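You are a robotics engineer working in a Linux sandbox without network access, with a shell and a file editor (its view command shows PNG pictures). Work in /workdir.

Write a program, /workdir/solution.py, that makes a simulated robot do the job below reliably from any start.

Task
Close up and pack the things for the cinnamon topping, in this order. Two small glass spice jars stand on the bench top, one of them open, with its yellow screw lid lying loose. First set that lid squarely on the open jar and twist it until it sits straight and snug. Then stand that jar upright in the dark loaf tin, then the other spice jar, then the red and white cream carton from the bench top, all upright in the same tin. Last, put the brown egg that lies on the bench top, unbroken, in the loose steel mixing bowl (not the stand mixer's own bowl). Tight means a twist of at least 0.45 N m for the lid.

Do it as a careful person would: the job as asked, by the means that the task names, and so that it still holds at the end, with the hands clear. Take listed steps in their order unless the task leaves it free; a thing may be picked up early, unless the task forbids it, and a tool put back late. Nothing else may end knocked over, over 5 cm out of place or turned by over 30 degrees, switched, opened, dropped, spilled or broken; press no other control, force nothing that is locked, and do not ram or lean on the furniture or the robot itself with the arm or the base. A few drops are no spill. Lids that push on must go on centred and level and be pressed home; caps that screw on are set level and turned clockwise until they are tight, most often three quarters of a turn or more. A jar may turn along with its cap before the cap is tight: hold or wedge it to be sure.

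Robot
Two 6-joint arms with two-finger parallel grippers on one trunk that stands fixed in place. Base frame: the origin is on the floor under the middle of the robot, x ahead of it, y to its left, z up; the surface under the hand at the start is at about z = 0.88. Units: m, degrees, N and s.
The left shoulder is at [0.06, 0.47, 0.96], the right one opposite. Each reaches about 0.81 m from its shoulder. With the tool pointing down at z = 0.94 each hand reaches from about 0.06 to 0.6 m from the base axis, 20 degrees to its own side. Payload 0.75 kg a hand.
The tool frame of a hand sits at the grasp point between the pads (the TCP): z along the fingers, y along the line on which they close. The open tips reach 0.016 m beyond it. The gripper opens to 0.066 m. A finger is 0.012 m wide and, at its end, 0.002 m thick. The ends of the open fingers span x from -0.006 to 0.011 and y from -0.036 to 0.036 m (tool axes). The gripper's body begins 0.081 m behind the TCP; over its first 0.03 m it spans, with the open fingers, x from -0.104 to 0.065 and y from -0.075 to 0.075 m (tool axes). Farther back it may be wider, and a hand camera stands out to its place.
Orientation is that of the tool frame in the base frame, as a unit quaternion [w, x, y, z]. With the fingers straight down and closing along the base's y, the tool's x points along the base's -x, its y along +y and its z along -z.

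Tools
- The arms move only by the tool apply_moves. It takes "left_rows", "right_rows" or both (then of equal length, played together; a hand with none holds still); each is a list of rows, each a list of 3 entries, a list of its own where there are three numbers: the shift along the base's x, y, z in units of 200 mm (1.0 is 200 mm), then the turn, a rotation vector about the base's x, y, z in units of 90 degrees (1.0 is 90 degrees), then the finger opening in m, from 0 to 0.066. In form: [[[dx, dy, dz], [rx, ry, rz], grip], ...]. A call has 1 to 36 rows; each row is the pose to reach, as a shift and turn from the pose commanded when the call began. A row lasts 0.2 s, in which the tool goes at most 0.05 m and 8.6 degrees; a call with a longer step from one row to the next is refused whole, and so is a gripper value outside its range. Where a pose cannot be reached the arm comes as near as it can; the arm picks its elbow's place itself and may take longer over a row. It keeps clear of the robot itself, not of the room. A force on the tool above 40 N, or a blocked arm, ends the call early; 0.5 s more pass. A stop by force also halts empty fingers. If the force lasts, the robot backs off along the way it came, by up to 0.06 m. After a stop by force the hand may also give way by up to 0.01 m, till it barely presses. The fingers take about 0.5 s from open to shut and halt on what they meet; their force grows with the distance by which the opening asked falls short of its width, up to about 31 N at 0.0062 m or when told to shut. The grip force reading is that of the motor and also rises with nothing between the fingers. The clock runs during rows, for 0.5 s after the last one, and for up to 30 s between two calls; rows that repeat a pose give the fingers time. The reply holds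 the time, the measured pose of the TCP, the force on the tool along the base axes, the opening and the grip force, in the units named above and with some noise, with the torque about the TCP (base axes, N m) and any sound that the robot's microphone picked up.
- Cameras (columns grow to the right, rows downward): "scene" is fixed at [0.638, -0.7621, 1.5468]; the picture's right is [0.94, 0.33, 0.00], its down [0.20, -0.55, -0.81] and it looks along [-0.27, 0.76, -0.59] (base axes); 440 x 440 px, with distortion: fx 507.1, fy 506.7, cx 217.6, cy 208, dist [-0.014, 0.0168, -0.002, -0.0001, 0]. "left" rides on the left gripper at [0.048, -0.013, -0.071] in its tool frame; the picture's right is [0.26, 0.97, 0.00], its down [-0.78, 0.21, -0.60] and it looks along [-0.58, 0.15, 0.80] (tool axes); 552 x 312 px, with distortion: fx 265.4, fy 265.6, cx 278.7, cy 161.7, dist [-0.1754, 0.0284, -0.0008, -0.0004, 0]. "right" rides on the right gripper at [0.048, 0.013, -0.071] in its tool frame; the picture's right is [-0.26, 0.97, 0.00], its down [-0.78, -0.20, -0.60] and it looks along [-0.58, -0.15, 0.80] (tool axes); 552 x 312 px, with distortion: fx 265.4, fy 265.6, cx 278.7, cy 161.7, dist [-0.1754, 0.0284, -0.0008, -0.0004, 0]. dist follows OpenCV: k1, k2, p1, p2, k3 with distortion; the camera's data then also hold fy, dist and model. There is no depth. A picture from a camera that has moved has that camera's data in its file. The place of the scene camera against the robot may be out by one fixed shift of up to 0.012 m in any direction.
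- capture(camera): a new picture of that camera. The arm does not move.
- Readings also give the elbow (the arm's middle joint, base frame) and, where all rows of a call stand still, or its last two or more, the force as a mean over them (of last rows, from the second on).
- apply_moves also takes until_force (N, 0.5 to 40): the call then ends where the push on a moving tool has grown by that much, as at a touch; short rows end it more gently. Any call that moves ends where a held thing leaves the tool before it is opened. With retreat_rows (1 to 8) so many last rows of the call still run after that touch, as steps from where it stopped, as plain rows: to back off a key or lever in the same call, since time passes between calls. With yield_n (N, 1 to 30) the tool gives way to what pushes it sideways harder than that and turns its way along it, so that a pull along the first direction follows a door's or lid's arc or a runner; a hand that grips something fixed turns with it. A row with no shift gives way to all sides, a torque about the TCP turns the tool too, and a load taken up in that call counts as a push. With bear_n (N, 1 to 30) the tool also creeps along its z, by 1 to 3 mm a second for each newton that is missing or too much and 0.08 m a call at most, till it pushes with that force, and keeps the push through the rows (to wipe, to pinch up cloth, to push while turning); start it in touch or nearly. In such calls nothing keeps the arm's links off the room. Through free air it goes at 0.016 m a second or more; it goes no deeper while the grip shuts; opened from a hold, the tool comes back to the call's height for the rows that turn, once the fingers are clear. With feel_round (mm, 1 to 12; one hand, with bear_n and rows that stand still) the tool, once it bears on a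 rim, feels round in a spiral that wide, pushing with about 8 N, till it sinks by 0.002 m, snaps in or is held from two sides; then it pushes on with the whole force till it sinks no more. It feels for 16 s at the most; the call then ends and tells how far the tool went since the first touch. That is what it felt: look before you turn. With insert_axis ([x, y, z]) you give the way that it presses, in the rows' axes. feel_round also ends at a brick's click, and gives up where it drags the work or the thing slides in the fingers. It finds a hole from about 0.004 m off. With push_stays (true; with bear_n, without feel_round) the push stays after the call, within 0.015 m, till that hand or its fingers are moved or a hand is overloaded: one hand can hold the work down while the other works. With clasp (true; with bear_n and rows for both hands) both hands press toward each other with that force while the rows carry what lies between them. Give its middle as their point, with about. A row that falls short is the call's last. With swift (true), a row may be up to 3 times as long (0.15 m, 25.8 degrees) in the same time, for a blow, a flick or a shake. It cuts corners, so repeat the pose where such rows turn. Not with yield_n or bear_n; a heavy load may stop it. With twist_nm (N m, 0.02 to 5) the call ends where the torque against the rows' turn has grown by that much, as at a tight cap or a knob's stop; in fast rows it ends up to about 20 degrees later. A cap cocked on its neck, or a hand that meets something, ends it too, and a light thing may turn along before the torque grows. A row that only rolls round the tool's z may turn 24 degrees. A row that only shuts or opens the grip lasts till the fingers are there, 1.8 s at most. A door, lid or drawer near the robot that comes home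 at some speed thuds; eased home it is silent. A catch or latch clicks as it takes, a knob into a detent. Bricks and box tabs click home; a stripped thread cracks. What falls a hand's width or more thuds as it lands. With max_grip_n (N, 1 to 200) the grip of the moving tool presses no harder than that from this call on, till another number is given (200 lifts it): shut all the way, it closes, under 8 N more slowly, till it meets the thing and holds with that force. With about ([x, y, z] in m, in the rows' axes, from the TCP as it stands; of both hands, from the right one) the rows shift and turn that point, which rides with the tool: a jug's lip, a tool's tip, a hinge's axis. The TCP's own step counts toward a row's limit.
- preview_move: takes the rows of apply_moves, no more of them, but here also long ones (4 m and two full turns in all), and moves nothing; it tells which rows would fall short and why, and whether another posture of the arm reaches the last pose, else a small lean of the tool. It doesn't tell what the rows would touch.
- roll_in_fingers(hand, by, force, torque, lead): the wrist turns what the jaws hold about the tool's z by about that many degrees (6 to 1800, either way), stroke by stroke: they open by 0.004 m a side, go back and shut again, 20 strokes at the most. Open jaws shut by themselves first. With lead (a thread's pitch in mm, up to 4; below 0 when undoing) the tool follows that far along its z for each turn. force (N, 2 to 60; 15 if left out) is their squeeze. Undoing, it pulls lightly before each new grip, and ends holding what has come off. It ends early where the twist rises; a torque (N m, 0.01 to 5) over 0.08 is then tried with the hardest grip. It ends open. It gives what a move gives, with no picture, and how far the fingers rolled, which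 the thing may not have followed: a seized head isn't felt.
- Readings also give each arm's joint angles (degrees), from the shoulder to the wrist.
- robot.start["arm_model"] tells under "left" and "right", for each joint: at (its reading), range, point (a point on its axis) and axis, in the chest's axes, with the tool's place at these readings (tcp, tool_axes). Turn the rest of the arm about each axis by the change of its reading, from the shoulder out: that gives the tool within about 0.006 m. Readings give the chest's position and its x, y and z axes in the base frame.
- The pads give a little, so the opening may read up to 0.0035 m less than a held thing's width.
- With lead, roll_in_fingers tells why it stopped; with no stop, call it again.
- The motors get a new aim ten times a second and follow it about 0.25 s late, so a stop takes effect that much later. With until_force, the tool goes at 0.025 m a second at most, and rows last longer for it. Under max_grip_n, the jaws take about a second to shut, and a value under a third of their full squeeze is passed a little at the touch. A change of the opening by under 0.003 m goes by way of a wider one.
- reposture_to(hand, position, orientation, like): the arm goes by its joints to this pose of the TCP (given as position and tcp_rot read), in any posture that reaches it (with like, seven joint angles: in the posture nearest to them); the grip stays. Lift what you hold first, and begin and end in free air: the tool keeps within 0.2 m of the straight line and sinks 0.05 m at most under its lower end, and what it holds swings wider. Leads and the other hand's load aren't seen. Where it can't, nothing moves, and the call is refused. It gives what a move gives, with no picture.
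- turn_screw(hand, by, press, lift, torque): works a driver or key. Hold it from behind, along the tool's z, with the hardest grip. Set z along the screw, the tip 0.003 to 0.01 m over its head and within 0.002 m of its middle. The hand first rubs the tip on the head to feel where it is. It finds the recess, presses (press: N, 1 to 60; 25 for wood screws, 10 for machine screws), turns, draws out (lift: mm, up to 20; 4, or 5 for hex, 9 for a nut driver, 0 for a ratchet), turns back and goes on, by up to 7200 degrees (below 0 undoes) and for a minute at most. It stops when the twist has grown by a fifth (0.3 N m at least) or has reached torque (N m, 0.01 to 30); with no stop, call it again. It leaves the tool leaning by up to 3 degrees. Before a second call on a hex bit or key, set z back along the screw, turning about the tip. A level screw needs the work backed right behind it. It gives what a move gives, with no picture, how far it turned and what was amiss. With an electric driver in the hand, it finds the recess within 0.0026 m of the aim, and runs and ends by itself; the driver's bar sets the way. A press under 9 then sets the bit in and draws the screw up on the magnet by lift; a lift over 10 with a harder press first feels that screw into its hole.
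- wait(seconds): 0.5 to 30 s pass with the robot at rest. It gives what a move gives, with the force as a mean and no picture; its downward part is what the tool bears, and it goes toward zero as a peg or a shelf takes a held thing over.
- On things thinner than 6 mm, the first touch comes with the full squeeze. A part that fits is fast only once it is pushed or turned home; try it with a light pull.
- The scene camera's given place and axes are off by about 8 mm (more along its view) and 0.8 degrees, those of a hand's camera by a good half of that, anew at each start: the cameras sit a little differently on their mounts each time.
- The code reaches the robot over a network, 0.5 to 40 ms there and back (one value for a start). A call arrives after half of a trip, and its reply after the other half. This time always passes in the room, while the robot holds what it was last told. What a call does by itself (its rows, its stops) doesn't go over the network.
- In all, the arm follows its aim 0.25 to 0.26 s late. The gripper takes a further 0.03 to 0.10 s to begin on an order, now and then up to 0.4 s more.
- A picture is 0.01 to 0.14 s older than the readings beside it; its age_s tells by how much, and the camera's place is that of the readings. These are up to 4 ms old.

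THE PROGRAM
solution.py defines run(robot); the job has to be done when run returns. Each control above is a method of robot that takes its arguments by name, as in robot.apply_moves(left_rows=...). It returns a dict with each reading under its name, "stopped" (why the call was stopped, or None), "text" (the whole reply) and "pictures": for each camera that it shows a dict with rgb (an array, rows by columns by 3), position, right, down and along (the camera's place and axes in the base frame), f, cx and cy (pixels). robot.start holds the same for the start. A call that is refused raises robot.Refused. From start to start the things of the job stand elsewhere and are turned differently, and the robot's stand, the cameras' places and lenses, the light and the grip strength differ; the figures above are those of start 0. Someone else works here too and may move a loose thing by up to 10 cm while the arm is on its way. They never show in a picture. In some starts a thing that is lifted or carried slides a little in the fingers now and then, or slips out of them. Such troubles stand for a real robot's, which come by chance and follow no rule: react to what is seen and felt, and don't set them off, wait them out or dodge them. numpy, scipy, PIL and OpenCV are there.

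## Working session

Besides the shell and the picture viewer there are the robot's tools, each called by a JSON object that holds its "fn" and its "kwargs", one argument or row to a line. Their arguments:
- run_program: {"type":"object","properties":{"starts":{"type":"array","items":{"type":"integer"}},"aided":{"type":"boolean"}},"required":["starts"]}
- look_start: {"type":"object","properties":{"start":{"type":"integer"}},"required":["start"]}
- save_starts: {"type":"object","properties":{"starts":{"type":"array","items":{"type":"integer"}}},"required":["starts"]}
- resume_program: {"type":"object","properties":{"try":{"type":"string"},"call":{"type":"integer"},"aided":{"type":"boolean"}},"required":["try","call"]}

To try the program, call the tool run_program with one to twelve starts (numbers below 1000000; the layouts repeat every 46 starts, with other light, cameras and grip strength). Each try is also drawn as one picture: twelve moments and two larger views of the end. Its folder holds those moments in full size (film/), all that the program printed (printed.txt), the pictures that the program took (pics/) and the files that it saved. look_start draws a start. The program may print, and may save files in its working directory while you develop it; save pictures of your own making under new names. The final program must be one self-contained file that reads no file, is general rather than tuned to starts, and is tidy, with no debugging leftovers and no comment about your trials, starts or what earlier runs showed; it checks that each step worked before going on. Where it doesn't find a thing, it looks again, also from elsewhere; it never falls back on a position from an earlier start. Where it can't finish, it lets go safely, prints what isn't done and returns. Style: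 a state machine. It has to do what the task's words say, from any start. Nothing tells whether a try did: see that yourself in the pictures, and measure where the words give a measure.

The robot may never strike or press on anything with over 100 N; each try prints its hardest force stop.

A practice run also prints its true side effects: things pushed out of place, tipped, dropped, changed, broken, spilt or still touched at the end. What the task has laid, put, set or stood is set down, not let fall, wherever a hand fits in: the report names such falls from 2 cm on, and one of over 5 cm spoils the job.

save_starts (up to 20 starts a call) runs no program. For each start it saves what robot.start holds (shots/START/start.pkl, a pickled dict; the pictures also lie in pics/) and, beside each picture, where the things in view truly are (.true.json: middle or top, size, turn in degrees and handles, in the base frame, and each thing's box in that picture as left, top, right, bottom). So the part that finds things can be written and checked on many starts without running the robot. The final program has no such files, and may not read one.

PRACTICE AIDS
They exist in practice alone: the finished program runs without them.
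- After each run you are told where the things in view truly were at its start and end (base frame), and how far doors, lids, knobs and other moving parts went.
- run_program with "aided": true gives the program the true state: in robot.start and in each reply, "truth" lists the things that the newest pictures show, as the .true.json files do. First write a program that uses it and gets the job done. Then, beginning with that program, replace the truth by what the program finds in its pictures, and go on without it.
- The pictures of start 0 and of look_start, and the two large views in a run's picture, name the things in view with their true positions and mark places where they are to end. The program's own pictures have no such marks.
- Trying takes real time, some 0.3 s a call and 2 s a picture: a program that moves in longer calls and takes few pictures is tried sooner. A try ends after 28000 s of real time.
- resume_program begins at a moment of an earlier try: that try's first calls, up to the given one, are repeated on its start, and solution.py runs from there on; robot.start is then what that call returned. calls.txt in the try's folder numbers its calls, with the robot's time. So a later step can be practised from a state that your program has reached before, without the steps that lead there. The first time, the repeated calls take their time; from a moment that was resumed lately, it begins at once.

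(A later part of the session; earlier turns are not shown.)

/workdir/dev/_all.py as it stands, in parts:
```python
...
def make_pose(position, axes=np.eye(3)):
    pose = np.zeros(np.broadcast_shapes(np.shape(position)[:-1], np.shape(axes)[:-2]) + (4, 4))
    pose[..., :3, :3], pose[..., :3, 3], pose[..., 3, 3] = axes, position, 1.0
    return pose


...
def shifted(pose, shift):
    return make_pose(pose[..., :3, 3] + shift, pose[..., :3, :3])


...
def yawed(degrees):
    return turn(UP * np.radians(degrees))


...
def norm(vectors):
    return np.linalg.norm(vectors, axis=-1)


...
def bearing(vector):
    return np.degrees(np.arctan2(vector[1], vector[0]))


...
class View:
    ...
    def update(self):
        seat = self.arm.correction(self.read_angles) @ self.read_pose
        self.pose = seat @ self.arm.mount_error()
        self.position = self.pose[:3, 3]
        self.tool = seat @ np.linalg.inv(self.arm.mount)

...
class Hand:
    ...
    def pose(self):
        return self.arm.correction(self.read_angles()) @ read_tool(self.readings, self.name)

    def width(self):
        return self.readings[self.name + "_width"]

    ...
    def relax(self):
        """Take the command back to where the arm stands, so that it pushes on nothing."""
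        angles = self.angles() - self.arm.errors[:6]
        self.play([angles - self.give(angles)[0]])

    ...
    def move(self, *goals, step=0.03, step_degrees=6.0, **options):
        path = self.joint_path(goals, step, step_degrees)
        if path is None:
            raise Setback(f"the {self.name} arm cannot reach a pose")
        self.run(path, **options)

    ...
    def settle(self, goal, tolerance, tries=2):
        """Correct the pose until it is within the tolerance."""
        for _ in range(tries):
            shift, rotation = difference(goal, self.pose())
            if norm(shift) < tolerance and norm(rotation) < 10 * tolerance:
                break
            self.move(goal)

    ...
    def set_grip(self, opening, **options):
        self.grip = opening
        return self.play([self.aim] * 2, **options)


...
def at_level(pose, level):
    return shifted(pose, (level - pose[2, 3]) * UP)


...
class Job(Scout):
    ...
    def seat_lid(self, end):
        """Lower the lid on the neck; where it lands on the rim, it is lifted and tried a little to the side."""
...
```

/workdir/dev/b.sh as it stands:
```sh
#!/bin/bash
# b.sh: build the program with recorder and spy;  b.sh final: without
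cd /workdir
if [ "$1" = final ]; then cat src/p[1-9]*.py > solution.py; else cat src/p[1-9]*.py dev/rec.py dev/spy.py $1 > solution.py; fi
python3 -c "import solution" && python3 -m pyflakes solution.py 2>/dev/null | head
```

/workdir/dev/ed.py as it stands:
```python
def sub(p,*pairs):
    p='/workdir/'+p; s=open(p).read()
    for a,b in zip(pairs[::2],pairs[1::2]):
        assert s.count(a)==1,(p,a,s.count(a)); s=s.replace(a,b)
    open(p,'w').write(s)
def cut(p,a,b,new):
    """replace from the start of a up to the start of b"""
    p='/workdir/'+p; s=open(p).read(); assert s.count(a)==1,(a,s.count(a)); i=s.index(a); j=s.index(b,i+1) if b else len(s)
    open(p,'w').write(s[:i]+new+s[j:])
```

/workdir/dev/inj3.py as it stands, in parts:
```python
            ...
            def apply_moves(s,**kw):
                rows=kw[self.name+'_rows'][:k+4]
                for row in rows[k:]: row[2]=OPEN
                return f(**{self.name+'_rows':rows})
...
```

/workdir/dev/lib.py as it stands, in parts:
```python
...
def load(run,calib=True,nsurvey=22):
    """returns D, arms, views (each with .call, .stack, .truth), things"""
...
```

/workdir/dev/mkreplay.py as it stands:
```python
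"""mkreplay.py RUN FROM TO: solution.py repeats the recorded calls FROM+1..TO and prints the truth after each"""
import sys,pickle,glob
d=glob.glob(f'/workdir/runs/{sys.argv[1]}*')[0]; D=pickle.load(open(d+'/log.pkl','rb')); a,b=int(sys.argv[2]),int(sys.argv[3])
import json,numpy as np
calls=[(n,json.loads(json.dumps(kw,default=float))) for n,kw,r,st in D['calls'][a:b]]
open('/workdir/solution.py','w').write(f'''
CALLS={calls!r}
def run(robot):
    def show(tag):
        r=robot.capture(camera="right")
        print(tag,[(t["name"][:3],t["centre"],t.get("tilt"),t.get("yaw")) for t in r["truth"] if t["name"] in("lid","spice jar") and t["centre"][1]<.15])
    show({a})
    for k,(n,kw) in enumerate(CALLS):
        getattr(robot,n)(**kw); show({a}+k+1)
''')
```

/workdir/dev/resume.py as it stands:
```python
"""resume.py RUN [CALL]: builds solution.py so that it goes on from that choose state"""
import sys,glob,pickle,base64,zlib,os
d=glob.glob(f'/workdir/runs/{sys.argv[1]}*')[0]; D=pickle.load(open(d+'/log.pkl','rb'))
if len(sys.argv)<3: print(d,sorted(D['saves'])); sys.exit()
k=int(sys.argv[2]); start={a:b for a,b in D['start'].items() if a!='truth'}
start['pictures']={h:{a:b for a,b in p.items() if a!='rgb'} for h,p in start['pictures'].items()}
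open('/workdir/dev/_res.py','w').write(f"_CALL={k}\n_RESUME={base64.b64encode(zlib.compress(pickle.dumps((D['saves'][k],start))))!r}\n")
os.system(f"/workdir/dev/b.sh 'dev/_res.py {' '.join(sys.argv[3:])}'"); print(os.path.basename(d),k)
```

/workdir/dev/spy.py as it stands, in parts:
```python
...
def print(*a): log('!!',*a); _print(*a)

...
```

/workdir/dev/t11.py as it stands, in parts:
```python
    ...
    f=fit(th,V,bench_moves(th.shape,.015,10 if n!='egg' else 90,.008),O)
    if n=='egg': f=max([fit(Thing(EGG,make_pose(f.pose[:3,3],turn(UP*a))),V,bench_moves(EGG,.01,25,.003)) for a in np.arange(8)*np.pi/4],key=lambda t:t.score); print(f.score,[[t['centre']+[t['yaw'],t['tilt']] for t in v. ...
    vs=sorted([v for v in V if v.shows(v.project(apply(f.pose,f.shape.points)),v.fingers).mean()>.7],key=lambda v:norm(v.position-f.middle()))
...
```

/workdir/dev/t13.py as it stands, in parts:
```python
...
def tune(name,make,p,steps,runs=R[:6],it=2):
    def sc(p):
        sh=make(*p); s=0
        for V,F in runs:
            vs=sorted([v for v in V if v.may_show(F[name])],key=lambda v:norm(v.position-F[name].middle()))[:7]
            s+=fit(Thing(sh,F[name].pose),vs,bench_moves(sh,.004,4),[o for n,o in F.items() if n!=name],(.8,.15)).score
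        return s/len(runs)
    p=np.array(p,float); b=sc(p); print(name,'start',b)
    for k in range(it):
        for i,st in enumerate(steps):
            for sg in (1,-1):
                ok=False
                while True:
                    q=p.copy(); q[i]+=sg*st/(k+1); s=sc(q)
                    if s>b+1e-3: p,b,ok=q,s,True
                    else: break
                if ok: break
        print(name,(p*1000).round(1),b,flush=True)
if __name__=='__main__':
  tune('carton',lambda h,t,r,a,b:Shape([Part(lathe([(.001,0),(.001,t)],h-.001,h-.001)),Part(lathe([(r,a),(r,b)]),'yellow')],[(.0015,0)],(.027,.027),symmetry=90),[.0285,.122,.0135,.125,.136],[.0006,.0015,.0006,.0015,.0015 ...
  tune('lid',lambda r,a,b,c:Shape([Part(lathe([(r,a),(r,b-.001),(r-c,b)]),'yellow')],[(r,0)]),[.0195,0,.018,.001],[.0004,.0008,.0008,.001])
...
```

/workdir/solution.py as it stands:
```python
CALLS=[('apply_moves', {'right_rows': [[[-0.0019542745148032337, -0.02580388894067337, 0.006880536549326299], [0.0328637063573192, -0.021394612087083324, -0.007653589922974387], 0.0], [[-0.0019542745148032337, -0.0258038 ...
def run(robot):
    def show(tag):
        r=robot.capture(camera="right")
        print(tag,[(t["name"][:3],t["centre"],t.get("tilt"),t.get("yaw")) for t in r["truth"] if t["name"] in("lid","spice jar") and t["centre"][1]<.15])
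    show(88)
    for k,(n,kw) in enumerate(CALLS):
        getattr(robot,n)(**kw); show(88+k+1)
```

{"fn": "resume_program", "kwargs": {
  "try": "038_start41429",
  "call": 88,
  "aided": true
}}

```text
start 41429: the program ran to its end; ended at 207 s after 35 calls; force stops 0; side effects: cinnamon tipped; cinnamon was dropped, not set down; picture: runs/039_start41429/film.png
truly, at the start (base frame, m): spice jar middle [0.317, -0.292, 0.93], turned 179.0 degrees; tin top [0.44, 0.0, 0.884], turned -90.0 degrees; spice jar middle [0.299, 0.222, 0.93], turned 139.0 degrees; single cream carton middle [0.427, 0.285, 0.946], turned 1.0 degrees; egg middle [0.384, -0.339, 0.899], turned 18.0 degrees; bowl top [0.65, -0.145, 0.884], turned 0.0 degrees; lid middle [0.427, 0.285, 1.011], turned 1.0 degrees; lid middle [0.31, -0.12, 0.889], turned -90.0 degrees; lid middle [0.299, 0.222, 0.974], turned 139.0 degrees; loaf tin middle [0.44, 0.0, 0.915], turned -90.0 degrees; stand mixer beater middle [0.7, 0.49, 1.011], turned to 0.0 degrees (shut 0.0, open 180.0); mixer bowl middle [0.7, 0.472, 0.996], turned -90.0 degrees; steel mixing bowl middle [0.65, -0.145, 0.927], turned 0.0 degrees; microwave power dial middle [0.646, 0.741, 1.074], turned to 180.0 degrees (shut 0.0, open 180.0)
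truly, at the end (base frame, m): spice jar middle [0.242, 0.077, 0.082], turned 56.0 degrees; tin top [0.44, 0.0, 0.884], turned -90.0 degrees; spice jar middle [0.299, 0.222, 0.93], turned 139.0 degrees; single cream carton middle [0.427, 0.285, 0.946], turned 1.0 degrees; egg middle [0.384, -0.339, 0.899], turned 18.0 degrees; bowl top [0.65, -0.145, 0.884], turned 0.0 degrees; loaf tin middle [0.44, 0.0, 0.915], turned -90.0 degrees; lid middle [0.427, 0.285, 1.011], turned 1.0 degrees; lid middle [0.299, 0.222, 0.974], turned 139.0 degrees; raw bun middle [0.616, 0.08, 0.902]; steel mixing bowl middle [0.65, -0.145, 0.927], turned 0.0 degrees; small baking tray middle [0.645, 0.17, 0.893], turned -92.0 degrees
truly, parts that move: stand mixer beater turns from 0 (shut) to 180 (open) degrees: 0 at the start, 0 to 0 on the way, 0 at the end; microwave power dial turns from 0 (shut) to 180 (open) degrees: 180 at the start, 180 to 180 on the way, 180 at the end; second steel cabinet drawer slides from 0 (shut) to 475 (open) mm: 0 at the start, 0 to 0 on the way, 0 at the end
88 [('spi', [0.297, -0.026, 0.93], 0, -151.0), ('lid', [0.298, -0.024, 1.011], 1, -90.0)]
89 [('spi', [0.297, -0.026, 0.93], 0, -151.0), ('lid', [0.299, -0.024, 0.998], 1, -91.0)]
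90 [('spi', [0.297, -0.026, 0.93], 0, -151.0), ('lid', [0.298, -0.025, 0.997], 0, -91.0)]
91 [('spi', [0.297, -0.026, 0.93], 0, -151.0), ('lid', [0.299, -0.025, 0.989], 2, -90.0)]
92 [('spi', [0.298, -0.026, 0.93], 0, -151.0), ('lid', [0.299, -0.025, 0.995], 0, -90.0)]
93 [('spi', [0.298, -0.026, 0.93], 0, -151.0), ('lid', [0.299, -0.025, 0.996], 0, -90.0)]
94 [('spi', [0.298, -0.026, 0.93], 0, -151.0), ('lid', [0.299, -0.025, 0.996], 0, -90.0)]
95 [('spi', [0.297, -0.025, 0.93], 0, -151.0), ('lid', [0.299, -0.025, 0.989], 1, -90.0)]
96 [('spi', [0.298, -0.025, 0.93], 0, -151.0), ('lid', [0.298, -0.024, 0.995], 0, -90.0)]
97 [('spi', [0.298, -0.025, 0.93], 0, -151.0), ('lid', [0.299, -0.023, 0.999], 1, -91.0)]
98 [('spi', [0.298, -0.025, 0.93], 0, -151.0), ('lid', [0.3, -0.023, 0.996], 0, -90.0)]
99 [('spi', [0.298, -0.025, 0.93], 0, -151.0), ('lid', [0.297, -0.025, 0.991], 1, -90.0)]
100 [('spi', [0.298, -0.025, 0.93], 0, -151.0), ('lid', [0.297, -0.024, 0.984], 0, -90.0)]
101 [('spi', [0.298, -0.025, 0.93], 0, -151.0), ('lid', [0.297, -0.025, 0.978], 0, -90.0)]
102 [('spi', [0.298, -0.025, 0.93], 0, -151.0), ('lid', [0.298, -0.025, 0.977], 0, -90.0)]
103 [('spi', [0.296, -0.027, 0.93], 0, -151.0), ('lid', [0.297, -0.027, 0.978], 0, -90.0)]
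104 [('spi', [0.291, -0.023, 0.93], 0, -154.0), ('lid', [0.291, -0.024, 0.978], 0, -93.0)]
105 [('spi', [0.236, 0.072, 0.079], 142, 51.0)]
```

```bash
cd /workdir; ls runs/039_start41429/pics | tail -12; python3 - <<'E'
import cv2,numpy as np,glob
f=sorted(glob.glob('runs/039_start41429/pics/*right.png'))[-4:-1]; print(f)
cv2.imwrite('m2.png',np.hstack([cv2.resize(cv2.imread(x)[20:260,160:420],None,fx=2,fy=2,interpolation=cv2.INTER_CUBIC) for x in f]))
E
```

```text
135_right.json
135_right.png
137_right.json
137_right.png
140_right.json
140_right.png
142_right.json
142_right.png
144_right.json
144_right.png
146_right.json
146_right.png
['runs/039_start41429/pics/140_right.png', 'runs/039_start41429/pics/142_right.png', 'runs/039_start41429/pics/144_right.png']
```

View /workdir/m2.png

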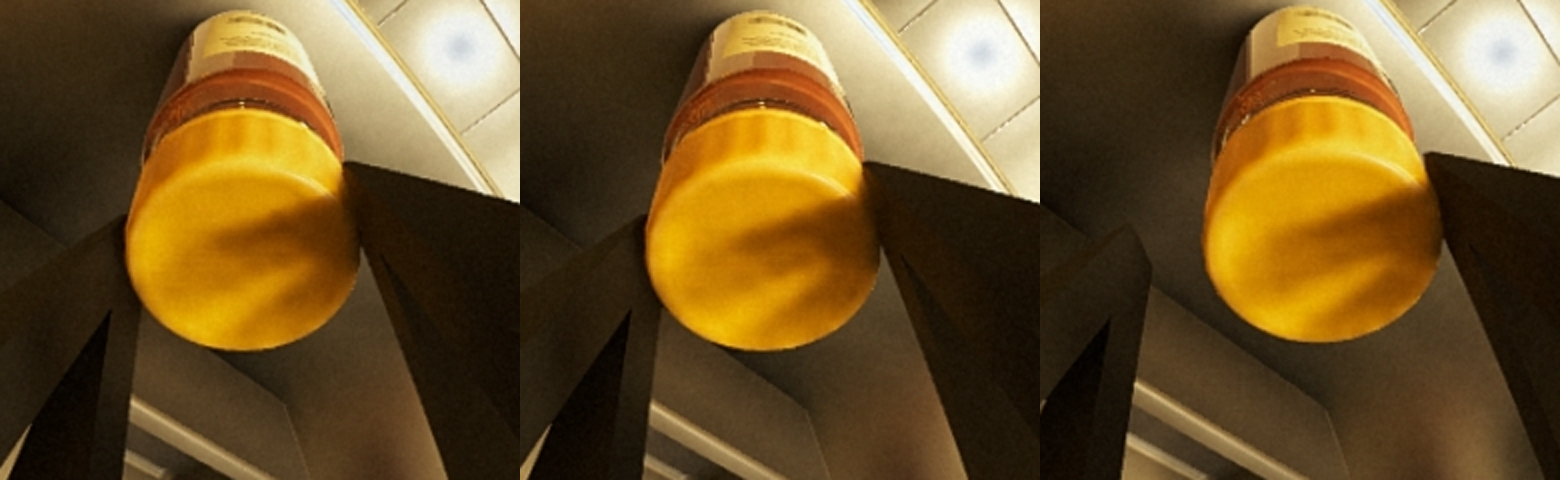

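```bash
cd /workdir; cat > dev/t71.py <<'E'
"""how far the jar moved between the lid's carry and the review"""
import glob,pickle,re,numpy as np
out=[]
for d in sorted(glob.glob('/workdir/runs/03[2-8]*')):
    try: D=pickle.load(open(d+'/log.pkl','rb'))
    except Exception: continue
    if not D['start'].get('truth'): continue
    txt=open(d+'/out.txt').read()
    for m in re.finditer(r'\[(\d+) \d+s\] == set_down lid.*?\n((?:(?!==).*\n)*?)\[(\d+) \d+s\] == (\w+)',txt):
        a,b=int(m[1]),int(m[3])
        if m[4]!='review': continue
        def jar(i):
            J=[np.array(t['centre']) for t in D['calls'][i-1][2].get('truth') or [] if t['name']=='spice jar']; return J
        hand=D['calls'][b][1].get('camera'); p=np.array(D['calls'][b-1][2][hand+'_position'])
        near=lambda i:min(jar(i),key=lambda c:np.linalg.norm((c-p)[:2]),default=None)
        j0,j1=near(a),near(b+1)
        if j0 is None or j1 is None or np.linalg.norm((j0-p)[:2])>.03: continue
        out.append((round(np.linalg.norm(j1-j0)*1000,1),d[-14:],a,m[2].count('press')))
out.sort(); print(len(out)); print([o[0] for o in out]); print(out[-6:])
E
python3 dev/t71.py
cat >> solution.py <<'E'
    import numpy as np
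    def go(tag,rows,**k):
        r=robot.apply_moves(right_rows=rows,**k); print(r["right_width"],r["right_wrist_force"],r["stopped"],end=" "); show(tag)
    Z=[0,0,0]
    go("close",[[Z,Z,0.0]]*2)
    go("open",[[Z,Z,0.0516]]*2)
    go("wide",[[Z,Z,0.066]]*2)
    go("close",[[Z,Z,0.0]]*2)
    go("open",[[Z,Z,0.0516]]*2)
    go("roll",[[Z,[0,0,-k*3/90],0.0516] for k in range(1,8)])
    go("wide",[[Z,Z,0.06]]*2)
E
python3 - <<'E'
s=open('/workdir/solution.py').read().replace('enumerate(CALLS)','enumerate(CALLS[:-1])').replace('show(88+k+1)','k>13 and show(88+k+1)')
open('/workdir/solution.py','w').write(s)
E
```

```text
70
[np.float64(0.0), np.float64(0.0), np.float64(0.0), np.float64(0.0), np.float64(1.0), np.float64(1.0), np.float64(1.0), np.float64(1.0), np.float64(1.0), np.float64(1.0), np.float64(1.0), np.float64(1.0), np.float64(1.0), np.float64(1.0), np.float64(1.4), np.float64(1.4), np.float64(1.4), np.float64(1.4), np.float64(1.4), np.float64(1.4), np.float64(1.4), np.float64(1.4), np.float64(1.4), np.float64(1.4), np.float64(1.4), np.float64(2.0), np.float64(2.0), np.float64(2.0), np.float64(2.0), np.float64(2.0), np.float64(2.0), np.float64(2.0), np.float64(2.0), np.float64(2.0), np.float64(2.2), np.float64(2.2), np.float64(2.2), np.float64(2.2), np.float64(2.2), np.float64(2.2), np.float64(2.2), np.float64(2.2), np.float64(2.8), np.float64(2.8), np.float64(3.0), np.float64(3.0), np.float64(3.0), np.float64(3.2), np.float64(3.2), np.float64(3.2), np.float64(3.2), np.float64(3.2), np.float64(3.6), np.float64(3.6), np.float64(4.1), np.float64(4.1), np.float64(4.2), np.float64(4.5), np.float64(5.0), np.float64(5.1), np.float64(5.4), np.float64(6.1), np.float64(6.4), np.float64(7.1), np.float64(7.6), np.float64(7.8), np.float64(12.1), np.float64(13.9), np.float64(16.6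), np.float64(421.5)]
[(np.float64(7.6), '034_start23012', 84, 3), (np.float64(7.8), '038_start41402', 85, 4), (np.float64(12.1), '038_start41431', 87, 6), (np.float64(13.9), '034_start23004', 83, 3), (np.float64(16.6), '038_start41430', 83, 3), (np.float64(421.5), '038_start41429', 88, 5)]
```

{"fn": "resume_program", "kwargs": {
  "try": "038_start41429",
  "call": 88,
  "aided": true
}}

```text
start 41429: the program ran to its end; ended at 215 s after 33 calls; force stops 0; side effects: none; picture: runs/040_start41429/film.png
truly, at the start (base frame, m): spice jar middle [0.317, -0.292, 0.93], turned 179.0 degrees; tin top [0.44, 0.0, 0.884], turned -90.0 degrees; spice jar middle [0.299, 0.222, 0.93], turned 139.0 degrees; single cream carton middle [0.427, 0.285, 0.946], turned 1.0 degrees; egg middle [0.384, -0.339, 0.899], turned 18.0 degrees; bowl top [0.65, -0.145, 0.884], turned 0.0 degrees; lid middle [0.427, 0.285, 1.011], turned 1.0 degrees; lid middle [0.31, -0.12, 0.889], turned -90.0 degrees; lid middle [0.299, 0.222, 0.974], turned 139.0 degrees; loaf tin middle [0.44, 0.0, 0.915], turned -90.0 degrees; stand mixer beater middle [0.7, 0.49, 1.011], turned to 0.0 degrees (shut 0.0, open 180.0); mixer bowl middle [0.7, 0.472, 0.996], turned -90.0 degrees; steel mixing bowl middle [0.65, -0.145, 0.927], turned 0.0 degrees; microwave power dial middle [0.646, 0.741, 1.074], turned to 180.0 degrees (shut 0.0, open 180.0)
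truly, at the end (base frame, m): spice jar middle [0.302, -0.03, 0.93], turned -165.0 degrees; tin top [0.44, 0.0, 0.884], turned -90.0 degrees; spice jar middle [0.299, 0.222, 0.93], turned 139.0 degrees; single cream carton middle [0.427, 0.285, 0.946], turned 1.0 degrees; egg middle [0.384, -0.339, 0.899], turned 18.0 degrees; bowl top [0.65, -0.145, 0.884], turned 0.0 degrees; lid middle [0.302, -0.03, 0.977], turned -105.0 degrees; loaf tin middle [0.44, 0.0, 0.915], turned -90.0 degrees; lid middle [0.299, 0.222, 0.974], turned 139.0 degrees; lid middle [0.427, 0.285, 1.011], turned 1.0 degrees; raw bun middle [0.616, 0.08, 0.902]; steel mixing bowl middle [0.65, -0.145, 0.927], turned 0.0 degrees; small baking tray middle [0.645, 0.17, 0.893], turned -92.0 degrees; second steel cabinet drawer middle [0.514, -0.055, 0.609], slid to 0.0 (shut 0.0, open 0.475); raw bun middle [0.681, 0.17, 0.905]; raw bun middle [0.62, 0.265, 0.905]
truly, parts that move: stand mixer beater turns from 0 (shut) to 180 (open) degrees: 0 at the start, 0 to 0 on the way, 0 at the end; microwave power dial turns from 0 (shut) to 180 (open) degrees: 180 at the start, 180 to 180 on the way, 180 at the end; second steel cabinet drawer slides from 0 (shut) to 475 (open) mm: 0 at the start, 0 to 0 on the way, 0 at the end
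88 [('spi', [0.297, -0.026, 0.93], 0, -151.0), ('lid', [0.298, -0.024, 1.011], 1, -90.0)]
103 [('spi', [0.297, -0.027, 0.93], 0, -151.0), ('lid', [0.297, -0.026, 0.978], 0, -90.0)]
104 [('spi', [0.291, -0.023, 0.93], 0, -154.0), ('lid', [0.291, -0.023, 0.978], 0, -93.0)]
0.0374 [2.8, 3.7, 0.7] None close [('spi', [0.297, -0.027, 0.93], 0, -155.0), ('lid', [0.297, -0.027, 0.978], 0, -94.0)]
0.0512 [-4.1, -7.7, -4.1] None open [('spi', [0.292, -0.023, 0.93], 0, -154.0), ('lid', [0.292, -0.023, 0.978], 0, -93.0)]
0.0659 [0.7, 0.1, 0.6] None wide [('spi', [0.285, -0.019, 0.93], 1, -154.0), ('lid', [0.285, -0.019, 0.978], 1, -93.0)]
0.0376 [-0.6, 0.8, 0.1] None close [('spi', [0.296, -0.026, 0.931], 2, -155.0), ('lid', [0.297, -0.027, 0.978], 2, -94.0)]
0.0514 [-5.0, -8.6, -3.6] None open [('spi', [0.303, -0.03, 0.93], 0, -156.0), ('lid', [0.303, -0.03, 0.978], 0, -95.0)]
0.0517 [8.5, 15.9, 4.2] None roll [('spi', [0.302, -0.03, 0.93], 0, -165.0), ('lid', [0.302, -0.03, 0.977], 0, -105.0)]
0.0596 [-4.2, -7.6, -3.2] None wide [('spi', [0.302, -0.03, 0.93], 0, -165.0), ('lid', [0.302, -0.03, 0.977], 0, -105.0)]
```

```bash
cd /workdir; cat > dev/t71.py <<'E'
"""how far the jar moved between the lid's carry and the review"""
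import glob,pickle,re,numpy as np
from scipy.spatial.transform import Rotation as R
out=[]
for d in sorted(glob.glob('/workdir/runs/0[2-9]*')):
    try: D=pickle.load(open(d+'/log.pkl','rb')); txt=open(d+'/out.txt').read()
    except Exception: continue
    if not D['start'].get('truth'): continue
    for m in re.finditer(r'\[(\d+) \d+s\] == set_down lid.*?\n((?:(?!==).*\n)*?)\[(\d+) \d+s\] == (\w+)',txt):
        a,b=int(m[1]),int(m[3])
        if m[4]!='review' or D['calls'][a-1][0]!='capture': continue
        hand=D['calls'][b][1].get('camera'); r=D['calls'][b-1][2]; p=np.array(r[hand+'_position'])
        def near(i,n='spice jar'): return min([t for t in D['calls'][i-1][2].get('truth') or [] if t['name']==n],key=lambda t:np.linalg.norm((t['centre']-p)[:2]),default=None)
        j0,j1,l0=near(a),near(b+1),near(a,'lid')
        if not(j0 and j1 and l0) or np.linalg.norm((j0['centre']-p)[:2])>.03: continue
        w,x,y,z=r[hand+'_tcp_rot']; M=R.from_quat([x,y,z,w]).as_matrix(); dd=(np.array(j1['centre'])-j0['centre'])*1000
        q=D['calls'][a][2]
        out.append((round(float(np.linalg.norm(dd)),1),d[-14:],a,'pecks',m[2].count('press')-2,'y,x',(dd@M[:,[1,0]]).round().tolist(),'dyaw',round((j1['yaw']-j0['yaw']+180)%360-180),'rel',round((np.degrees(np.arctan2(M[1,1],M[0,1]))-l0['yaw'])%180),'w',q[hand+'_width'],q[hand+'_grasp_force'],'heard' in r['text']))
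out.sort(); print(len(out))
for o in out[-14:]: print(*o)
print([(o[10],o[0]) for o in sorted(out,key=lambda o:o[10]%30)])
E
python3 dev/t71.py
```

```text
123
6.3 ns/022_start11 83 pecks 0 y,x [6.0, -1.0] dyaw -1 rel 79 w 0.0378 32.9 False
6.4 038_start41406 68 pecks 1 y,x [4.0, 5.0] dyaw 0 rel 102 w 0.0378 29.9 False
7.0 uns/028_start3 88 pecks 3 y,x [7.0, 2.0] dyaw 1 rel 107 w 0.0372 27.5 False
7.1 034_start23019 328 pecks 0 y,x [-1.0, 7.0] dyaw 2 rel 37 w 0.0377 32.0 False
7.6 034_start23012 84 pecks 1 y,x [8.0, -1.0] dyaw -1 rel 29 w 0.0376 33.1 False
7.8 038_start41402 85 pecks 2 y,x [8.0, -1.0] dyaw 1 rel 48 w 0.0374 33.5 False
8.2 ns/027_start26 156 pecks 2 y,x [-2.0, 8.0] dyaw 0 rel 47 w 0.0381 33.0 False
10.6 ns/024_start18 128 pecks 0 y,x [1.0, 11.0] dyaw -1 rel 58 w 0.0376 30.4 False
11.7 ns/031_start65 127 pecks 1 y,x [-11.0, -3.0] dyaw -5 rel 55 w 0.0375 28.2 False
12.1 038_start41431 87 pecks 4 y,x [-7.0, -10.0] dyaw -7 rel 57 w 0.0382 24.6 False
13.9 034_start23004 83 pecks 1 y,x [-12.0, -7.0] dyaw -12 rel 31 w 0.0378 32.2 False
16.6 038_start41430 83 pecks 1 y,x [16.0, -2.0] dyaw -6 rel 33 w 0.0379 27.9 False
33.5 ns/022_start11 139 pecks 0 y,x [-3.0, 1.0] dyaw 15 rel 169 w 0.0372 33.7 False
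421.5 038_start41429 88 pecks 3 y,x [91.0, -55.0] dyaw 67 rel 61 w 0.0376 25.7 True
[(60, 0.0), (30, 1.0), (60, 1.0), (60, 1.4), (60, 3.0), (30, 3.2), (31, 0.0), (61, 0.0), (61, 1.0), (31, 1.0), (31, 1.4), (61, 1.4), (31, 2.0), (61, 2.0), (61, 2.0), (31, 2.2), (31, 2.2), (31, 2.8), (61, 2.8), (31, 4.5), (61, 5.0), (31, 13.9), (61, 421.5), (62, 0.0), (62, 1.0), (122, 1.4), (32, 1.4), (62, 1.4), (122, 2.0), (32, 2.0), (62, 2.2), (62, 2.8), (32, 3.2), (32, 3.2), (32, 3.6), (32, 4.2), (152, 5.4), (122, 6.1), (33, 0.0), (63, 1.0), (63, 2.0), (33, 3.6), (123, 3.6), (33, 4.1), (33, 5.1), (33, 16.6), (34, 0.0), (34, 1.4), (124, 2.0), (34, 2.2), (154, 3.0), (155, 2.2), (37, 7.1), (11, 1.4), (41, 3.0), (71, 4.1), (42, 1.0), (132, 1.0), (72, 1.4), (42, 1.4), (162, 2.0), (42, 2.0), (102, 6.4), (103, 0.0), (43, 3.0), (43, 3.6), (44, 1.4), (44, 2.8), (164, 3.2), (45, 0.0), (75, 1.4), (15, 1.4), (135, 2.0), (105, 2.0), (135, 2.2), (75, 2.2), (46, 1.0), (46, 1.0), (166, 1.0), (76, 3.0), (107, 7.0), (47, 8.2), (168, 1.0), (48, 2.2), (168, 2.2), (48, 3.2), (108, 3.2), (48, 4.2), (48, 7.8), (79, 6.3), (169, 33.5), (110, 3.6), (55, 3.6), (55, 11.7), (56, 1.0), (26, 1.4), (56, 2.2), (146, 4.1), (27, 1.4), (57, 1.4), (57, 2.0), (57, 2.2), (57, 2.2), (57, 3.6), (147, 4.1), (57, 4.5), (57, 12.1), (28, 1.0), (28, 1.0), (28, 1.4), (58, 2.0), (28, 2.2), (28, 2.2), (58, 2.2), (28, 2.8), (58, 3.6), (58, 10.6), (59, 0.0), (29, 0.0), (59, 1.4), (59, 2.2), (29, 2.8), (29, 7.6)]
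```

```bash
cd /workdir; python3 dev/mkreplay.py 038_start41429 88 103; python3 - <<'E'
s=open('/workdir/solution.py').read().replace('; show(88+k+1)','').replace('    show(88)\n','')
s+='''
    import numpy as np
    from scipy.spatial.transform import Rotation as R
    Z=[0,0,0]; S={}
    def go(rows,**k):
        S.update(robot.apply_moves(right_rows=rows,**k))
    def lid():
        r=robot.capture(camera="right"); t=[t for t in r["truth"] if t["name"]=="lid" and t["centre"][1]<.15][0]; return np.array(t["centre"]),t["yaw"]
    def roll(a,g): n=int(abs(a)/6)+1; go([[Z,[0,0,a*k/n/90],g] for k in range(1,n+1)])
    go([[Z,Z,0.0516]]*2); roll(-25,0.0516); roll(25,0.0516)
    for force in (200,16,10):
        out=[]
        for k in range(14):
            go([[Z,Z,0.0]]*2,max_grip_n=force); w=S["right_width"]; f=S["right_grasp_force"]; p,yaw=lid()
            q=S["right_tcp_rot"]; M=R.from_quat(q[1:]+q[:1]).as_matrix()
            go([[Z,Z,0.0516]]*2); d=(lid()[0]-p)@M[:,1]*1000
            out.append((round((np.degrees(np.arctan2(M[1,1],M[0,1]))-yaw)%180),round(w*1000,1),round(d)))
            if abs(d)>3: roll(-25,0.0516); roll(25,0.0516)
            roll(2.5 if k<7 else -2.5,0.0516)
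        print(force,f,str(out).replace(" ",""))
'''
open('/workdir/solution.py','w').write(s)
E
```

```text
(no output)
```

{"fn": "resume_program", "kwargs": {
  "try": "038_start41429",
  "call": 88,
  "aided": true
}}

```text
start 41429: the program ran to its end; ended at 383 s after 240 calls; force stops 0; side effects: none; picture: runs/041_start41429/film.png
truly, at the start (base frame, m): spice jar middle [0.317, -0.292, 0.93], turned 179.0 degrees; tin top [0.44, 0.0, 0.884], turned -90.0 degrees; spice jar middle [0.299, 0.222, 0.93], turned 139.0 degrees; single cream carton middle [0.427, 0.285, 0.946], turned 1.0 degrees; egg middle [0.384, -0.339, 0.899], turned 18.0 degrees; bowl top [0.65, -0.145, 0.884], turned 0.0 degrees; lid middle [0.427, 0.285, 1.011], turned 1.0 degrees; lid middle [0.31, -0.12, 0.889], turned -90.0 degrees; lid middle [0.299, 0.222, 0.974], turned 139.0 degrees; loaf tin middle [0.44, 0.0, 0.915], turned -90.0 degrees; stand mixer beater middle [0.7, 0.49, 1.011], turned to 0.0 degrees (shut 0.0, open 180.0); mixer bowl middle [0.7, 0.472, 0.996], turned -90.0 degrees; steel mixing bowl middle [0.65, -0.145, 0.927], turned 0.0 degrees; microwave power dial middle [0.646, 0.741, 1.074], turned to 180.0 degrees (shut 0.0, open 180.0)
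truly, at the end (base frame, m): spice jar middle [0.301, -0.017, 0.93], turned -153.0 degrees; tin top [0.44, 0.0, 0.884], turned -90.0 degrees; spice jar middle [0.299, 0.222, 0.93], turned 139.0 degrees; single cream carton middle [0.427, 0.285, 0.946], turned 1.0 degrees; egg middle [0.384, -0.339, 0.899], turned 18.0 degrees; bowl top [0.65, -0.145, 0.884], turned 0.0 degrees; lid middle [0.301, -0.017, 0.977], turned -92.0 degrees; loaf tin middle [0.44, 0.0, 0.915], turned -90.0 degrees; lid middle [0.299, 0.222, 0.974], turned 139.0 degrees; lid middle [0.427, 0.285, 1.011], turned 1.0 degrees; raw bun middle [0.616, 0.08, 0.902]; steel mixing bowl middle [0.65, -0.145, 0.927], turned 0.0 degrees; small baking tray middle [0.645, 0.17, 0.893], turned -92.0 degrees; raw bun middle [0.681, 0.17, 0.905]; second steel cabinet drawer middle [0.514, -0.055, 0.609], slid to 0.0 (shut 0.0, open 0.475); raw bun middle [0.62, 0.265, 0.905]
truly, parts that move: stand mixer beater turns from 0 (shut) to 180 (open) degrees: 0 at the start, 0 to 0 on the way, 0 at the end; microwave power dial turns from 0 (shut) to 180 (open) degrees: 180 at the start, 180 to 180 on the way, 180 at the end; second steel cabinet drawer slides from 0 (shut) to 475 (open) mm: 0 at the start, 0 to 0 on the way, 0 at the end
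200 26.2 [(70,38.0,4),(70,38.0,8),(66,38.0,6),(71,36.3,3),(73,36.3,2),(76,36.5,2),(78,36.1,3),(81,36.1,2),(78,36.5,3),(77,36.7,3),(74,36.5,2),(72,36.7,3),(69,36.7,2),(68,37.0,3)]
16 15.2 [(65,36.5,1),(68,36.5,0),(69,36.5,0),(72,36.1,0),(74,35.7,0),(77,35.5,0),(79,34.2,0),(82,34.9,0),(79,35.5,-1),(77,35.7,0),(74,36.1,1),(72,36.3,1),(69,36.3,1),(67,35.9,3)]
10 9.6 [(64,36.1,1),(67,36.3,1),(69,36.5,1),(71,36.5,0),(73,35.9,0),(76,35.9,-1),(78,35.7,-1),(81,35.1,-1),(78,35.5,-1),(76,35.5,-1),(73,36.1,-1),(71,36.1,0),(67,35.7,0),(65,36.1,1)]
```

```bash
cd /workdir; cat > dev/exp_stick.py <<'E'

def _stick(self):
    hand,above=self.hand,self.transfer.way[-1]; end=self.transfer.goal@hand.grasp
    hand.settle(above,0.003); ok=self.seat_lid(end); hand.relax(); base=hand.pose(); _print('seated',ok,base[:3,3])
    def lid():
        r=REC.capture(camera="right"); t=[t for t in r["truth"] if t["name"]=="lid" and t["centre"][1]<.15][0]; return np.array(t["centre"]),t["yaw"]
    def at(a,dz): return make_pose(base[:3,3]+dz*UP,yawed(a)@base[:3,:3])
    def free(a,dz): hand.move(at(a-25,dz)); hand.move(at(a,dz))
    hand.set_grip(.0516); free(0,0)
    for force,dz in _CASES:
        out=[]
        for k in range(10):
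            a=k*3-6
            hand.move(at(a,dz)); hand.settle(at(a,dz),.001)
            hand.set_grip(0.0,max_grip_n=force); w=hand.width(); p,yaw=lid(); M=hand.pose()
            hand.set_grip(.0516,max_grip_n=200.); d=(lid()[0]-p)@M[:3,1]*1000
            out.append((round((bearing(M[:3,1])-yaw)%180),round(w*1000,1),round(d)))
            if abs(d)>3: free(a,dz)
        _print(force,dz,str(out).replace(" ",""))
    return None
Job.set_down=_stick
_CASES=[(200,0),(14,0),(200,-.005),(14,-.005),(200,-.009),(8,0)]
E
python3 dev/resume.py 038_start41429 71 dev/exp_stick.py
```

```text
038_start41429 71
```

{"fn": "resume_program", "kwargs": {
  "try": "038_start41429",
  "call": 71,
  "aided": true
}}

```text
start 41429: the program ran to its end; ended at 615 s after 421 calls; force stops 0; side effects: cinnamon tipped; picture: runs/042_start41429/film.png
truly, at the start (base frame, m): spice jar middle [0.317, -0.292, 0.93], turned 179.0 degrees; tin top [0.44, 0.0, 0.884], turned -90.0 degrees; spice jar middle [0.299, 0.222, 0.93], turned 139.0 degrees; single cream carton middle [0.427, 0.285, 0.946], turned 1.0 degrees; egg middle [0.384, -0.339, 0.899], turned 18.0 degrees; bowl top [0.65, -0.145, 0.884], turned 0.0 degrees; lid middle [0.427, 0.285, 1.011], turned 1.0 degrees; lid middle [0.31, -0.12, 0.889], turned -90.0 degrees; lid middle [0.299, 0.222, 0.974], turned 139.0 degrees; loaf tin middle [0.44, 0.0, 0.915], turned -90.0 degrees; stand mixer beater middle [0.7, 0.49, 1.011], turned to 0.0 degrees (shut 0.0, open 180.0); mixer bowl middle [0.7, 0.472, 0.996], turned -90.0 degrees; steel mixing bowl middle [0.65, -0.145, 0.927], turned 0.0 degrees; microwave power dial middle [0.646, 0.741, 1.074], turned to 180.0 degrees (shut 0.0, open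 180.0)
truly, at the end (base frame, m): spice jar middle [0.331, -0.033, 0.902], turned 71.0 degrees; tin top [0.44, 0.0, 0.884], turned -90.0 degrees; spice jar middle [0.299, 0.222, 0.93], turned 139.0 degrees; single cream carton middle [0.427, 0.285, 0.946], turned 1.0 degrees; egg middle [0.384, -0.339, 0.899], turned 18.0 degrees; bowl top [0.65, -0.145, 0.884], turned 0.0 degrees; lid middle [0.286, -0.018, 0.902], turned -109.0 degrees; loaf tin middle [0.44, 0.0, 0.915], turned -90.0 degrees; lid middle [0.299, 0.222, 0.974], turned 139.0 degrees; lid middle [0.427, 0.285, 1.011], turned 1.0 degrees; raw bun middle [0.616, 0.08, 0.902]; steel mixing bowl middle [0.65, -0.145, 0.927], turned 0.0 degrees; small baking tray middle [0.645, 0.17, 0.893], turned -92.0 degrees; raw bun middle [0.681, 0.17, 0.905]; raw bun middle [0.62, 0.265, 0.905]; second steel cabinet drawer middle [0.514, -0.055, 0.609], slid to 0.0 (shut 0.0, open 0.475)
truly, parts that move: stand mixer beater turns from 0 (shut) to 180 (open) degrees: 0 at the start, 0 to 0 on the way, 0 at the end; microwave power dial turns from 0 (shut) to 180 (open) degrees: 180 at the start, 180 to 180 on the way, 180 at the end; second steel cabinet drawer slides from 0 (shut) to 475 (open) mm: 0 at the start, 0 to 0 on the way, 0 at the end; top steel cabinet drawer slides from 0 (shut) to 475 (open) mm: 0 at the start, 0 to 0 on the way, 0 at the end
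seated False [ 0.3098 -0.0284  1.0035]
200 0 [(54,37.6,0),(63,37.6,1),(66,37.8,0),(69,0.0,0),(71,0.0,-20),(63,0.0,10),(91,0.0,1),(94,0.0,0),(97,0.0,0),(100,0.0,0)]
14 0 [(73,0.0,0),(76,0.0,0),(79,0.0,0),(82,0.0,0),(85,0.0,0),(88,0.0,0),(91,0.6,0),(94,0.0,0),(97,0.0,0),(99,0.0,0)]
200 -0.005 [(73,0.0,0),(76,0.0,0),(79,0.0,0),(82,0.0,0),(85,0.0,0),(88,0.0,0),(91,0.0,0),(94,0.0,0),(97,0.0,0),(100,0.0,0)]
14 -0.005 [(73,0.2,0),(76,0.0,0),(79,0.0,0),(82,0.0,0),(85,0.0,0),(88,0.0,0),(91,0.0,0),(94,0.0,0),(97,0.0,0),(100,0.0,0)]
200 -0.009 [(73,0.0,0),(76,0.0,0),(79,0.0,0),(82,0.0,0),(85,0.0,0),(88,0.0,0),(91,0.0,0),(94,0.0,0),(97,0.0,0),(100,0.0,0)]
8 0 [(73,0.0,0),(76,0.0,0),(79,0.0,0),(82,0.0,0),(85,0.0,0),(88,0.0,0),(91,0.0,0),(94,0.0,0),(97,0.0,0),(100,0.0,0)]
Not done: screw the lid on tight; stand the open jar in the tin; stand the other jar in the tin; stand the carton in the tin; put the egg in the bowl unharmed
```

```bash
cd /workdir; python3 - <<'E'
import sys; sys.path.insert(0,'dev')
from ed import *
sub('dev/exp_stick.py',"ok=self.seat_lid(end); hand.relax()","""ok=False
    for _ in range(5):
        T=REC.capture(camera='right')['truth']; g=lambda n:np.array([t for t in T if t['name']==n and t['centre'][1]<.15][0]['centre'])
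        d=(g('spice jar')-g('lid'))*[1,1,0]; end=at_level(shifted(hand.pose(),d),end[2,3])
        ok=self.seat_lid(end)
        if ok: break
        hand.move(above)
    if not ok: return None
    hand.relax()""")
sub('dev/exp_stick.py',"M=hand.pose()\n","M=hand.pose()\n            if w<.02: _print(out); return None\n")
sub('dev/exp_stick.py',"range(10)","range(8)")
E
python3 dev/resume.py 038_start41429 71 dev/exp_stick.py
```

```text
038_start41429 71
```

{"fn": "resume_program", "kwargs": {
  "try": "038_start41429",
  "call": 71,
  "aided": true
}}

```text
start 41429: the program ran to its end; ended at 478 s after 336 calls; force stops 0; side effects: none; picture: runs/043_start41429/film.png
truly, at the start (base frame, m): spice jar middle [0.317, -0.292, 0.93], turned 179.0 degrees; tin top [0.44, 0.0, 0.884], turned -90.0 degrees; spice jar middle [0.299, 0.222, 0.93], turned 139.0 degrees; single cream carton middle [0.427, 0.285, 0.946], turned 1.0 degrees; egg middle [0.384, -0.339, 0.899], turned 18.0 degrees; bowl top [0.65, -0.145, 0.884], turned 0.0 degrees; lid middle [0.427, 0.285, 1.011], turned 1.0 degrees; lid middle [0.31, -0.12, 0.889], turned -90.0 degrees; lid middle [0.299, 0.222, 0.974], turned 139.0 degrees; loaf tin middle [0.44, 0.0, 0.915], turned -90.0 degrees; stand mixer beater middle [0.7, 0.49, 1.011], turned to 0.0 degrees (shut 0.0, open 180.0); mixer bowl middle [0.7, 0.472, 0.996], turned -90.0 degrees; steel mixing bowl middle [0.65, -0.145, 0.927], turned 0.0 degrees; microwave power dial middle [0.646, 0.741, 1.074], turned to 180.0 degrees (shut 0.0, open 180.0)
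truly, at the end (base frame, m): spice jar middle [0.298, -0.03, 0.93], turned -149.0 degrees; tin top [0.44, 0.0, 0.884], turned -90.0 degrees; spice jar middle [0.299, 0.222, 0.93], turned 139.0 degrees; single cream carton middle [0.427, 0.285, 0.946], turned 1.0 degrees; egg middle [0.384, -0.339, 0.899], turned 18.0 degrees; bowl top [0.65, -0.145, 0.884], turned 0.0 degrees; lid middle [0.298, -0.03, 0.977], turned -89.0 degrees; loaf tin middle [0.44, 0.0, 0.915], turned -90.0 degrees; lid middle [0.299, 0.222, 0.974], turned 139.0 degrees; lid middle [0.427, 0.285, 1.011], turned 1.0 degrees; raw bun middle [0.616, 0.08, 0.902]; steel mixing bowl middle [0.65, -0.145, 0.927], turned 0.0 degrees; small baking tray middle [0.645, 0.17, 0.893], turned -92.0 degrees; raw bun middle [0.681, 0.17, 0.905]; second steel cabinet drawer middle [0.514, -0.055, 0.609], slid to 0.0 (shut 0.0, open 0.475); raw bun middle [0.62, 0.265, 0.905]
truly, parts that move: stand mixer beater turns from 0 (shut) to 180 (open) degrees: 0 at the start, 0 to 0 on the way, 0 at the end; microwave power dial turns from 0 (shut) to 180 (open) degrees: 180 at the start, 180 to 180 on the way, 180 at the end; top steel cabinet drawer slides from 0 (shut) to 475 (open) mm: 0 at the start, 0 to 0 on the way, 0 at the end; second steel cabinet drawer slides from 0 (shut) to 475 (open) mm: 0 at the start, 0 to 0 on the way, 0 at the end
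seated True [ 0.3096 -0.0286  0.9916]
200 0 [(55,38.2,-1),(58,37.8,0),(60,37.6,0),(64,37.8,0),(67,37.8,0),(70,38.0,0),(72,38.0,0),(75,38.0,1)]
14 0 [(54,38.4,-1),(57,38.4,-3),(60,38.2,-1),(63,37.8,0),(66,38.0,-1),(68,38.0,0),(71,38.4,3),(74,38.4,1)]
200 -0.005 [(53,38.0,0),(56,37.8,1),(59,37.8,0),(62,37.6,1),(65,37.4,1),(68,37.6,0),(71,37.8,0),(74,38.0,1)]
14 -0.005 [(53,38.4,-2),(56,38.2,1),(59,38.0,1),(62,37.8,0),(65,37.8,-1),(68,38.0,0),(71,38.2,0),(74,38.4,0)]
200 -0.009 [(53,38.0,0),(56,38.0,0),(59,37.8,1),(62,37.6,1),(65,37.6,0),(68,37.8,0),(71,37.8,1),(74,38.0,1)]
8 0 [(52,38.6,-1),(56,38.6,-1),(59,38.2,0),(62,38.2,0),(64,37.8,1),(68,38.4,0),(71,38.6,0),(74,38.6,-1)]
Not done: screw the lid on tight; stand the open jar in the tin; stand the other jar in the tin; stand the carton in the tin; put the egg in the bowl unharmed
```

```bash
cd /workdir; python3 - <<'E'
import sys; sys.path.insert(0,'dev')
from ed import *
s=open('dev/exp_stick.py').read()
i=s.index("    for force,dz in _CASES:")
s=s[:i]+'''    for force in (200,200,14):
        out=[]
        for dz in np.arange(.005,-.0091,-.0007):
            a=5; hand.move(at(a,dz))
            hand.set_grip(0.0,max_grip_n=force); w=hand.width(); p,yaw=lid(); M=hand.pose()
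            if w<.02: _print(out); return None
            hand.set_grip(.0516,max_grip_n=200.); d=(lid()[0]-p)@M[:3,1]*1000
            out.append(f"{(M[2,3]-.9775)*1000:.1f}:{round(d)}")
            if abs(d)>3: free(a,dz)
        _print(force,*out)
    return None
Job.set_down=_stick
'''
open('dev/exp_stick.py','w').write(s)
E
python3 dev/resume.py 038_start41429 71 dev/exp_stick.py
```

```text
038_start41429 71
```

{"fn": "resume_program", "kwargs": {
  "try": "038_start41429",
  "call": 71,
  "aided": true
}}

```text
start 41429: the program ran to its end; ended at 450 s after 287 calls; force stops 0; side effects: none; picture: runs/044_start41429/film.png
truly, at the start (base frame, m): spice jar middle [0.317, -0.292, 0.93], turned 179.0 degrees; tin top [0.44, 0.0, 0.884], turned -90.0 degrees; spice jar middle [0.299, 0.222, 0.93], turned 139.0 degrees; single cream carton middle [0.427, 0.285, 0.946], turned 1.0 degrees; egg middle [0.384, -0.339, 0.899], turned 18.0 degrees; bowl top [0.65, -0.145, 0.884], turned 0.0 degrees; lid middle [0.427, 0.285, 1.011], turned 1.0 degrees; lid middle [0.31, -0.12, 0.889], turned -90.0 degrees; lid middle [0.299, 0.222, 0.974], turned 139.0 degrees; loaf tin middle [0.44, 0.0, 0.915], turned -90.0 degrees; stand mixer beater middle [0.7, 0.49, 1.011], turned to 0.0 degrees (shut 0.0, open 180.0); mixer bowl middle [0.7, 0.472, 0.996], turned -90.0 degrees; steel mixing bowl middle [0.65, -0.145, 0.927], turned 0.0 degrees; microwave power dial middle [0.646, 0.741, 1.074], turned to 180.0 degrees (shut 0.0, open 180.0)
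truly, at the end (base frame, m): spice jar middle [0.31, 0.0, 0.93], turned -168.0 degrees; tin top [0.44, 0.0, 0.884], turned -90.0 degrees; spice jar middle [0.299, 0.222, 0.93], turned 139.0 degrees; single cream carton middle [0.427, 0.285, 0.946], turned 1.0 degrees; egg middle [0.384, -0.339, 0.899], turned 18.0 degrees; bowl top [0.65, -0.145, 0.884], turned 0.0 degrees; lid middle [0.31, 0.0, 0.978], turned -105.0 degrees; loaf tin middle [0.44, 0.0, 0.915], turned -90.0 degrees; lid middle [0.299, 0.222, 0.974], turned 139.0 degrees; lid middle [0.427, 0.285, 1.011], turned 1.0 degrees; raw bun middle [0.616, 0.08, 0.902]; steel mixing bowl middle [0.65, -0.145, 0.927], turned 0.0 degrees; small baking tray middle [0.645, 0.17, 0.893], turned -92.0 degrees; second steel cabinet drawer middle [0.514, -0.055, 0.609], slid to 0.0 (shut 0.0, open 0.475); raw bun middle [0.681, 0.17, 0.905]; raw bun middle [0.62, 0.265, 0.905]
truly, parts that move: stand mixer beater turns from 0 (shut) to 180 (open) degrees: 0 at the start, 0 to 0 on the way, 0 at the end; microwave power dial turns from 0 (shut) to 180 (open) degrees: 180 at the start, 180 to 180 on the way, 180 at the end; top steel cabinet drawer slides from 0 (shut) to 475 (open) mm: 0 at the start, 0 to 0 on the way, 0 at the end; second steel cabinet drawer slides from 0 (shut) to 475 (open) mm: 0 at the start, 0 to 0 on the way, 0 at the end
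seated True [ 0.3095 -0.0278  0.9926]
200 18.7:1 20.4:0 17.8:0 19.6:2 18.9:0 14.3:-7 16.1:-6 13.8:-1 18.3:-2 13.2:-1 14.3:5 11.2:3 9.8:2 13.7:3 9.8:0 9.4:0 10.5:1 7.4:1 8.7:0 7.2:0 2.3:-7
['24.1:-6', '16.5:4', '17.3:5', '19.3:5', '18.5:3', '17.9:2', '13.7:3', '12.5:4', '13.1:4', '11.6:1', '15.1:1', '12.3:3', '8.8:0', '17.5:2', '4.6:2', '10.7:1', '5.5:1', '8.8:2', '8.5:3', '5.6:0']
Not done: screw the lid on tight; stand the open jar in the tin; stand the other jar in the tin; stand the carton in the tin; put the egg in the bowl unharmed
```

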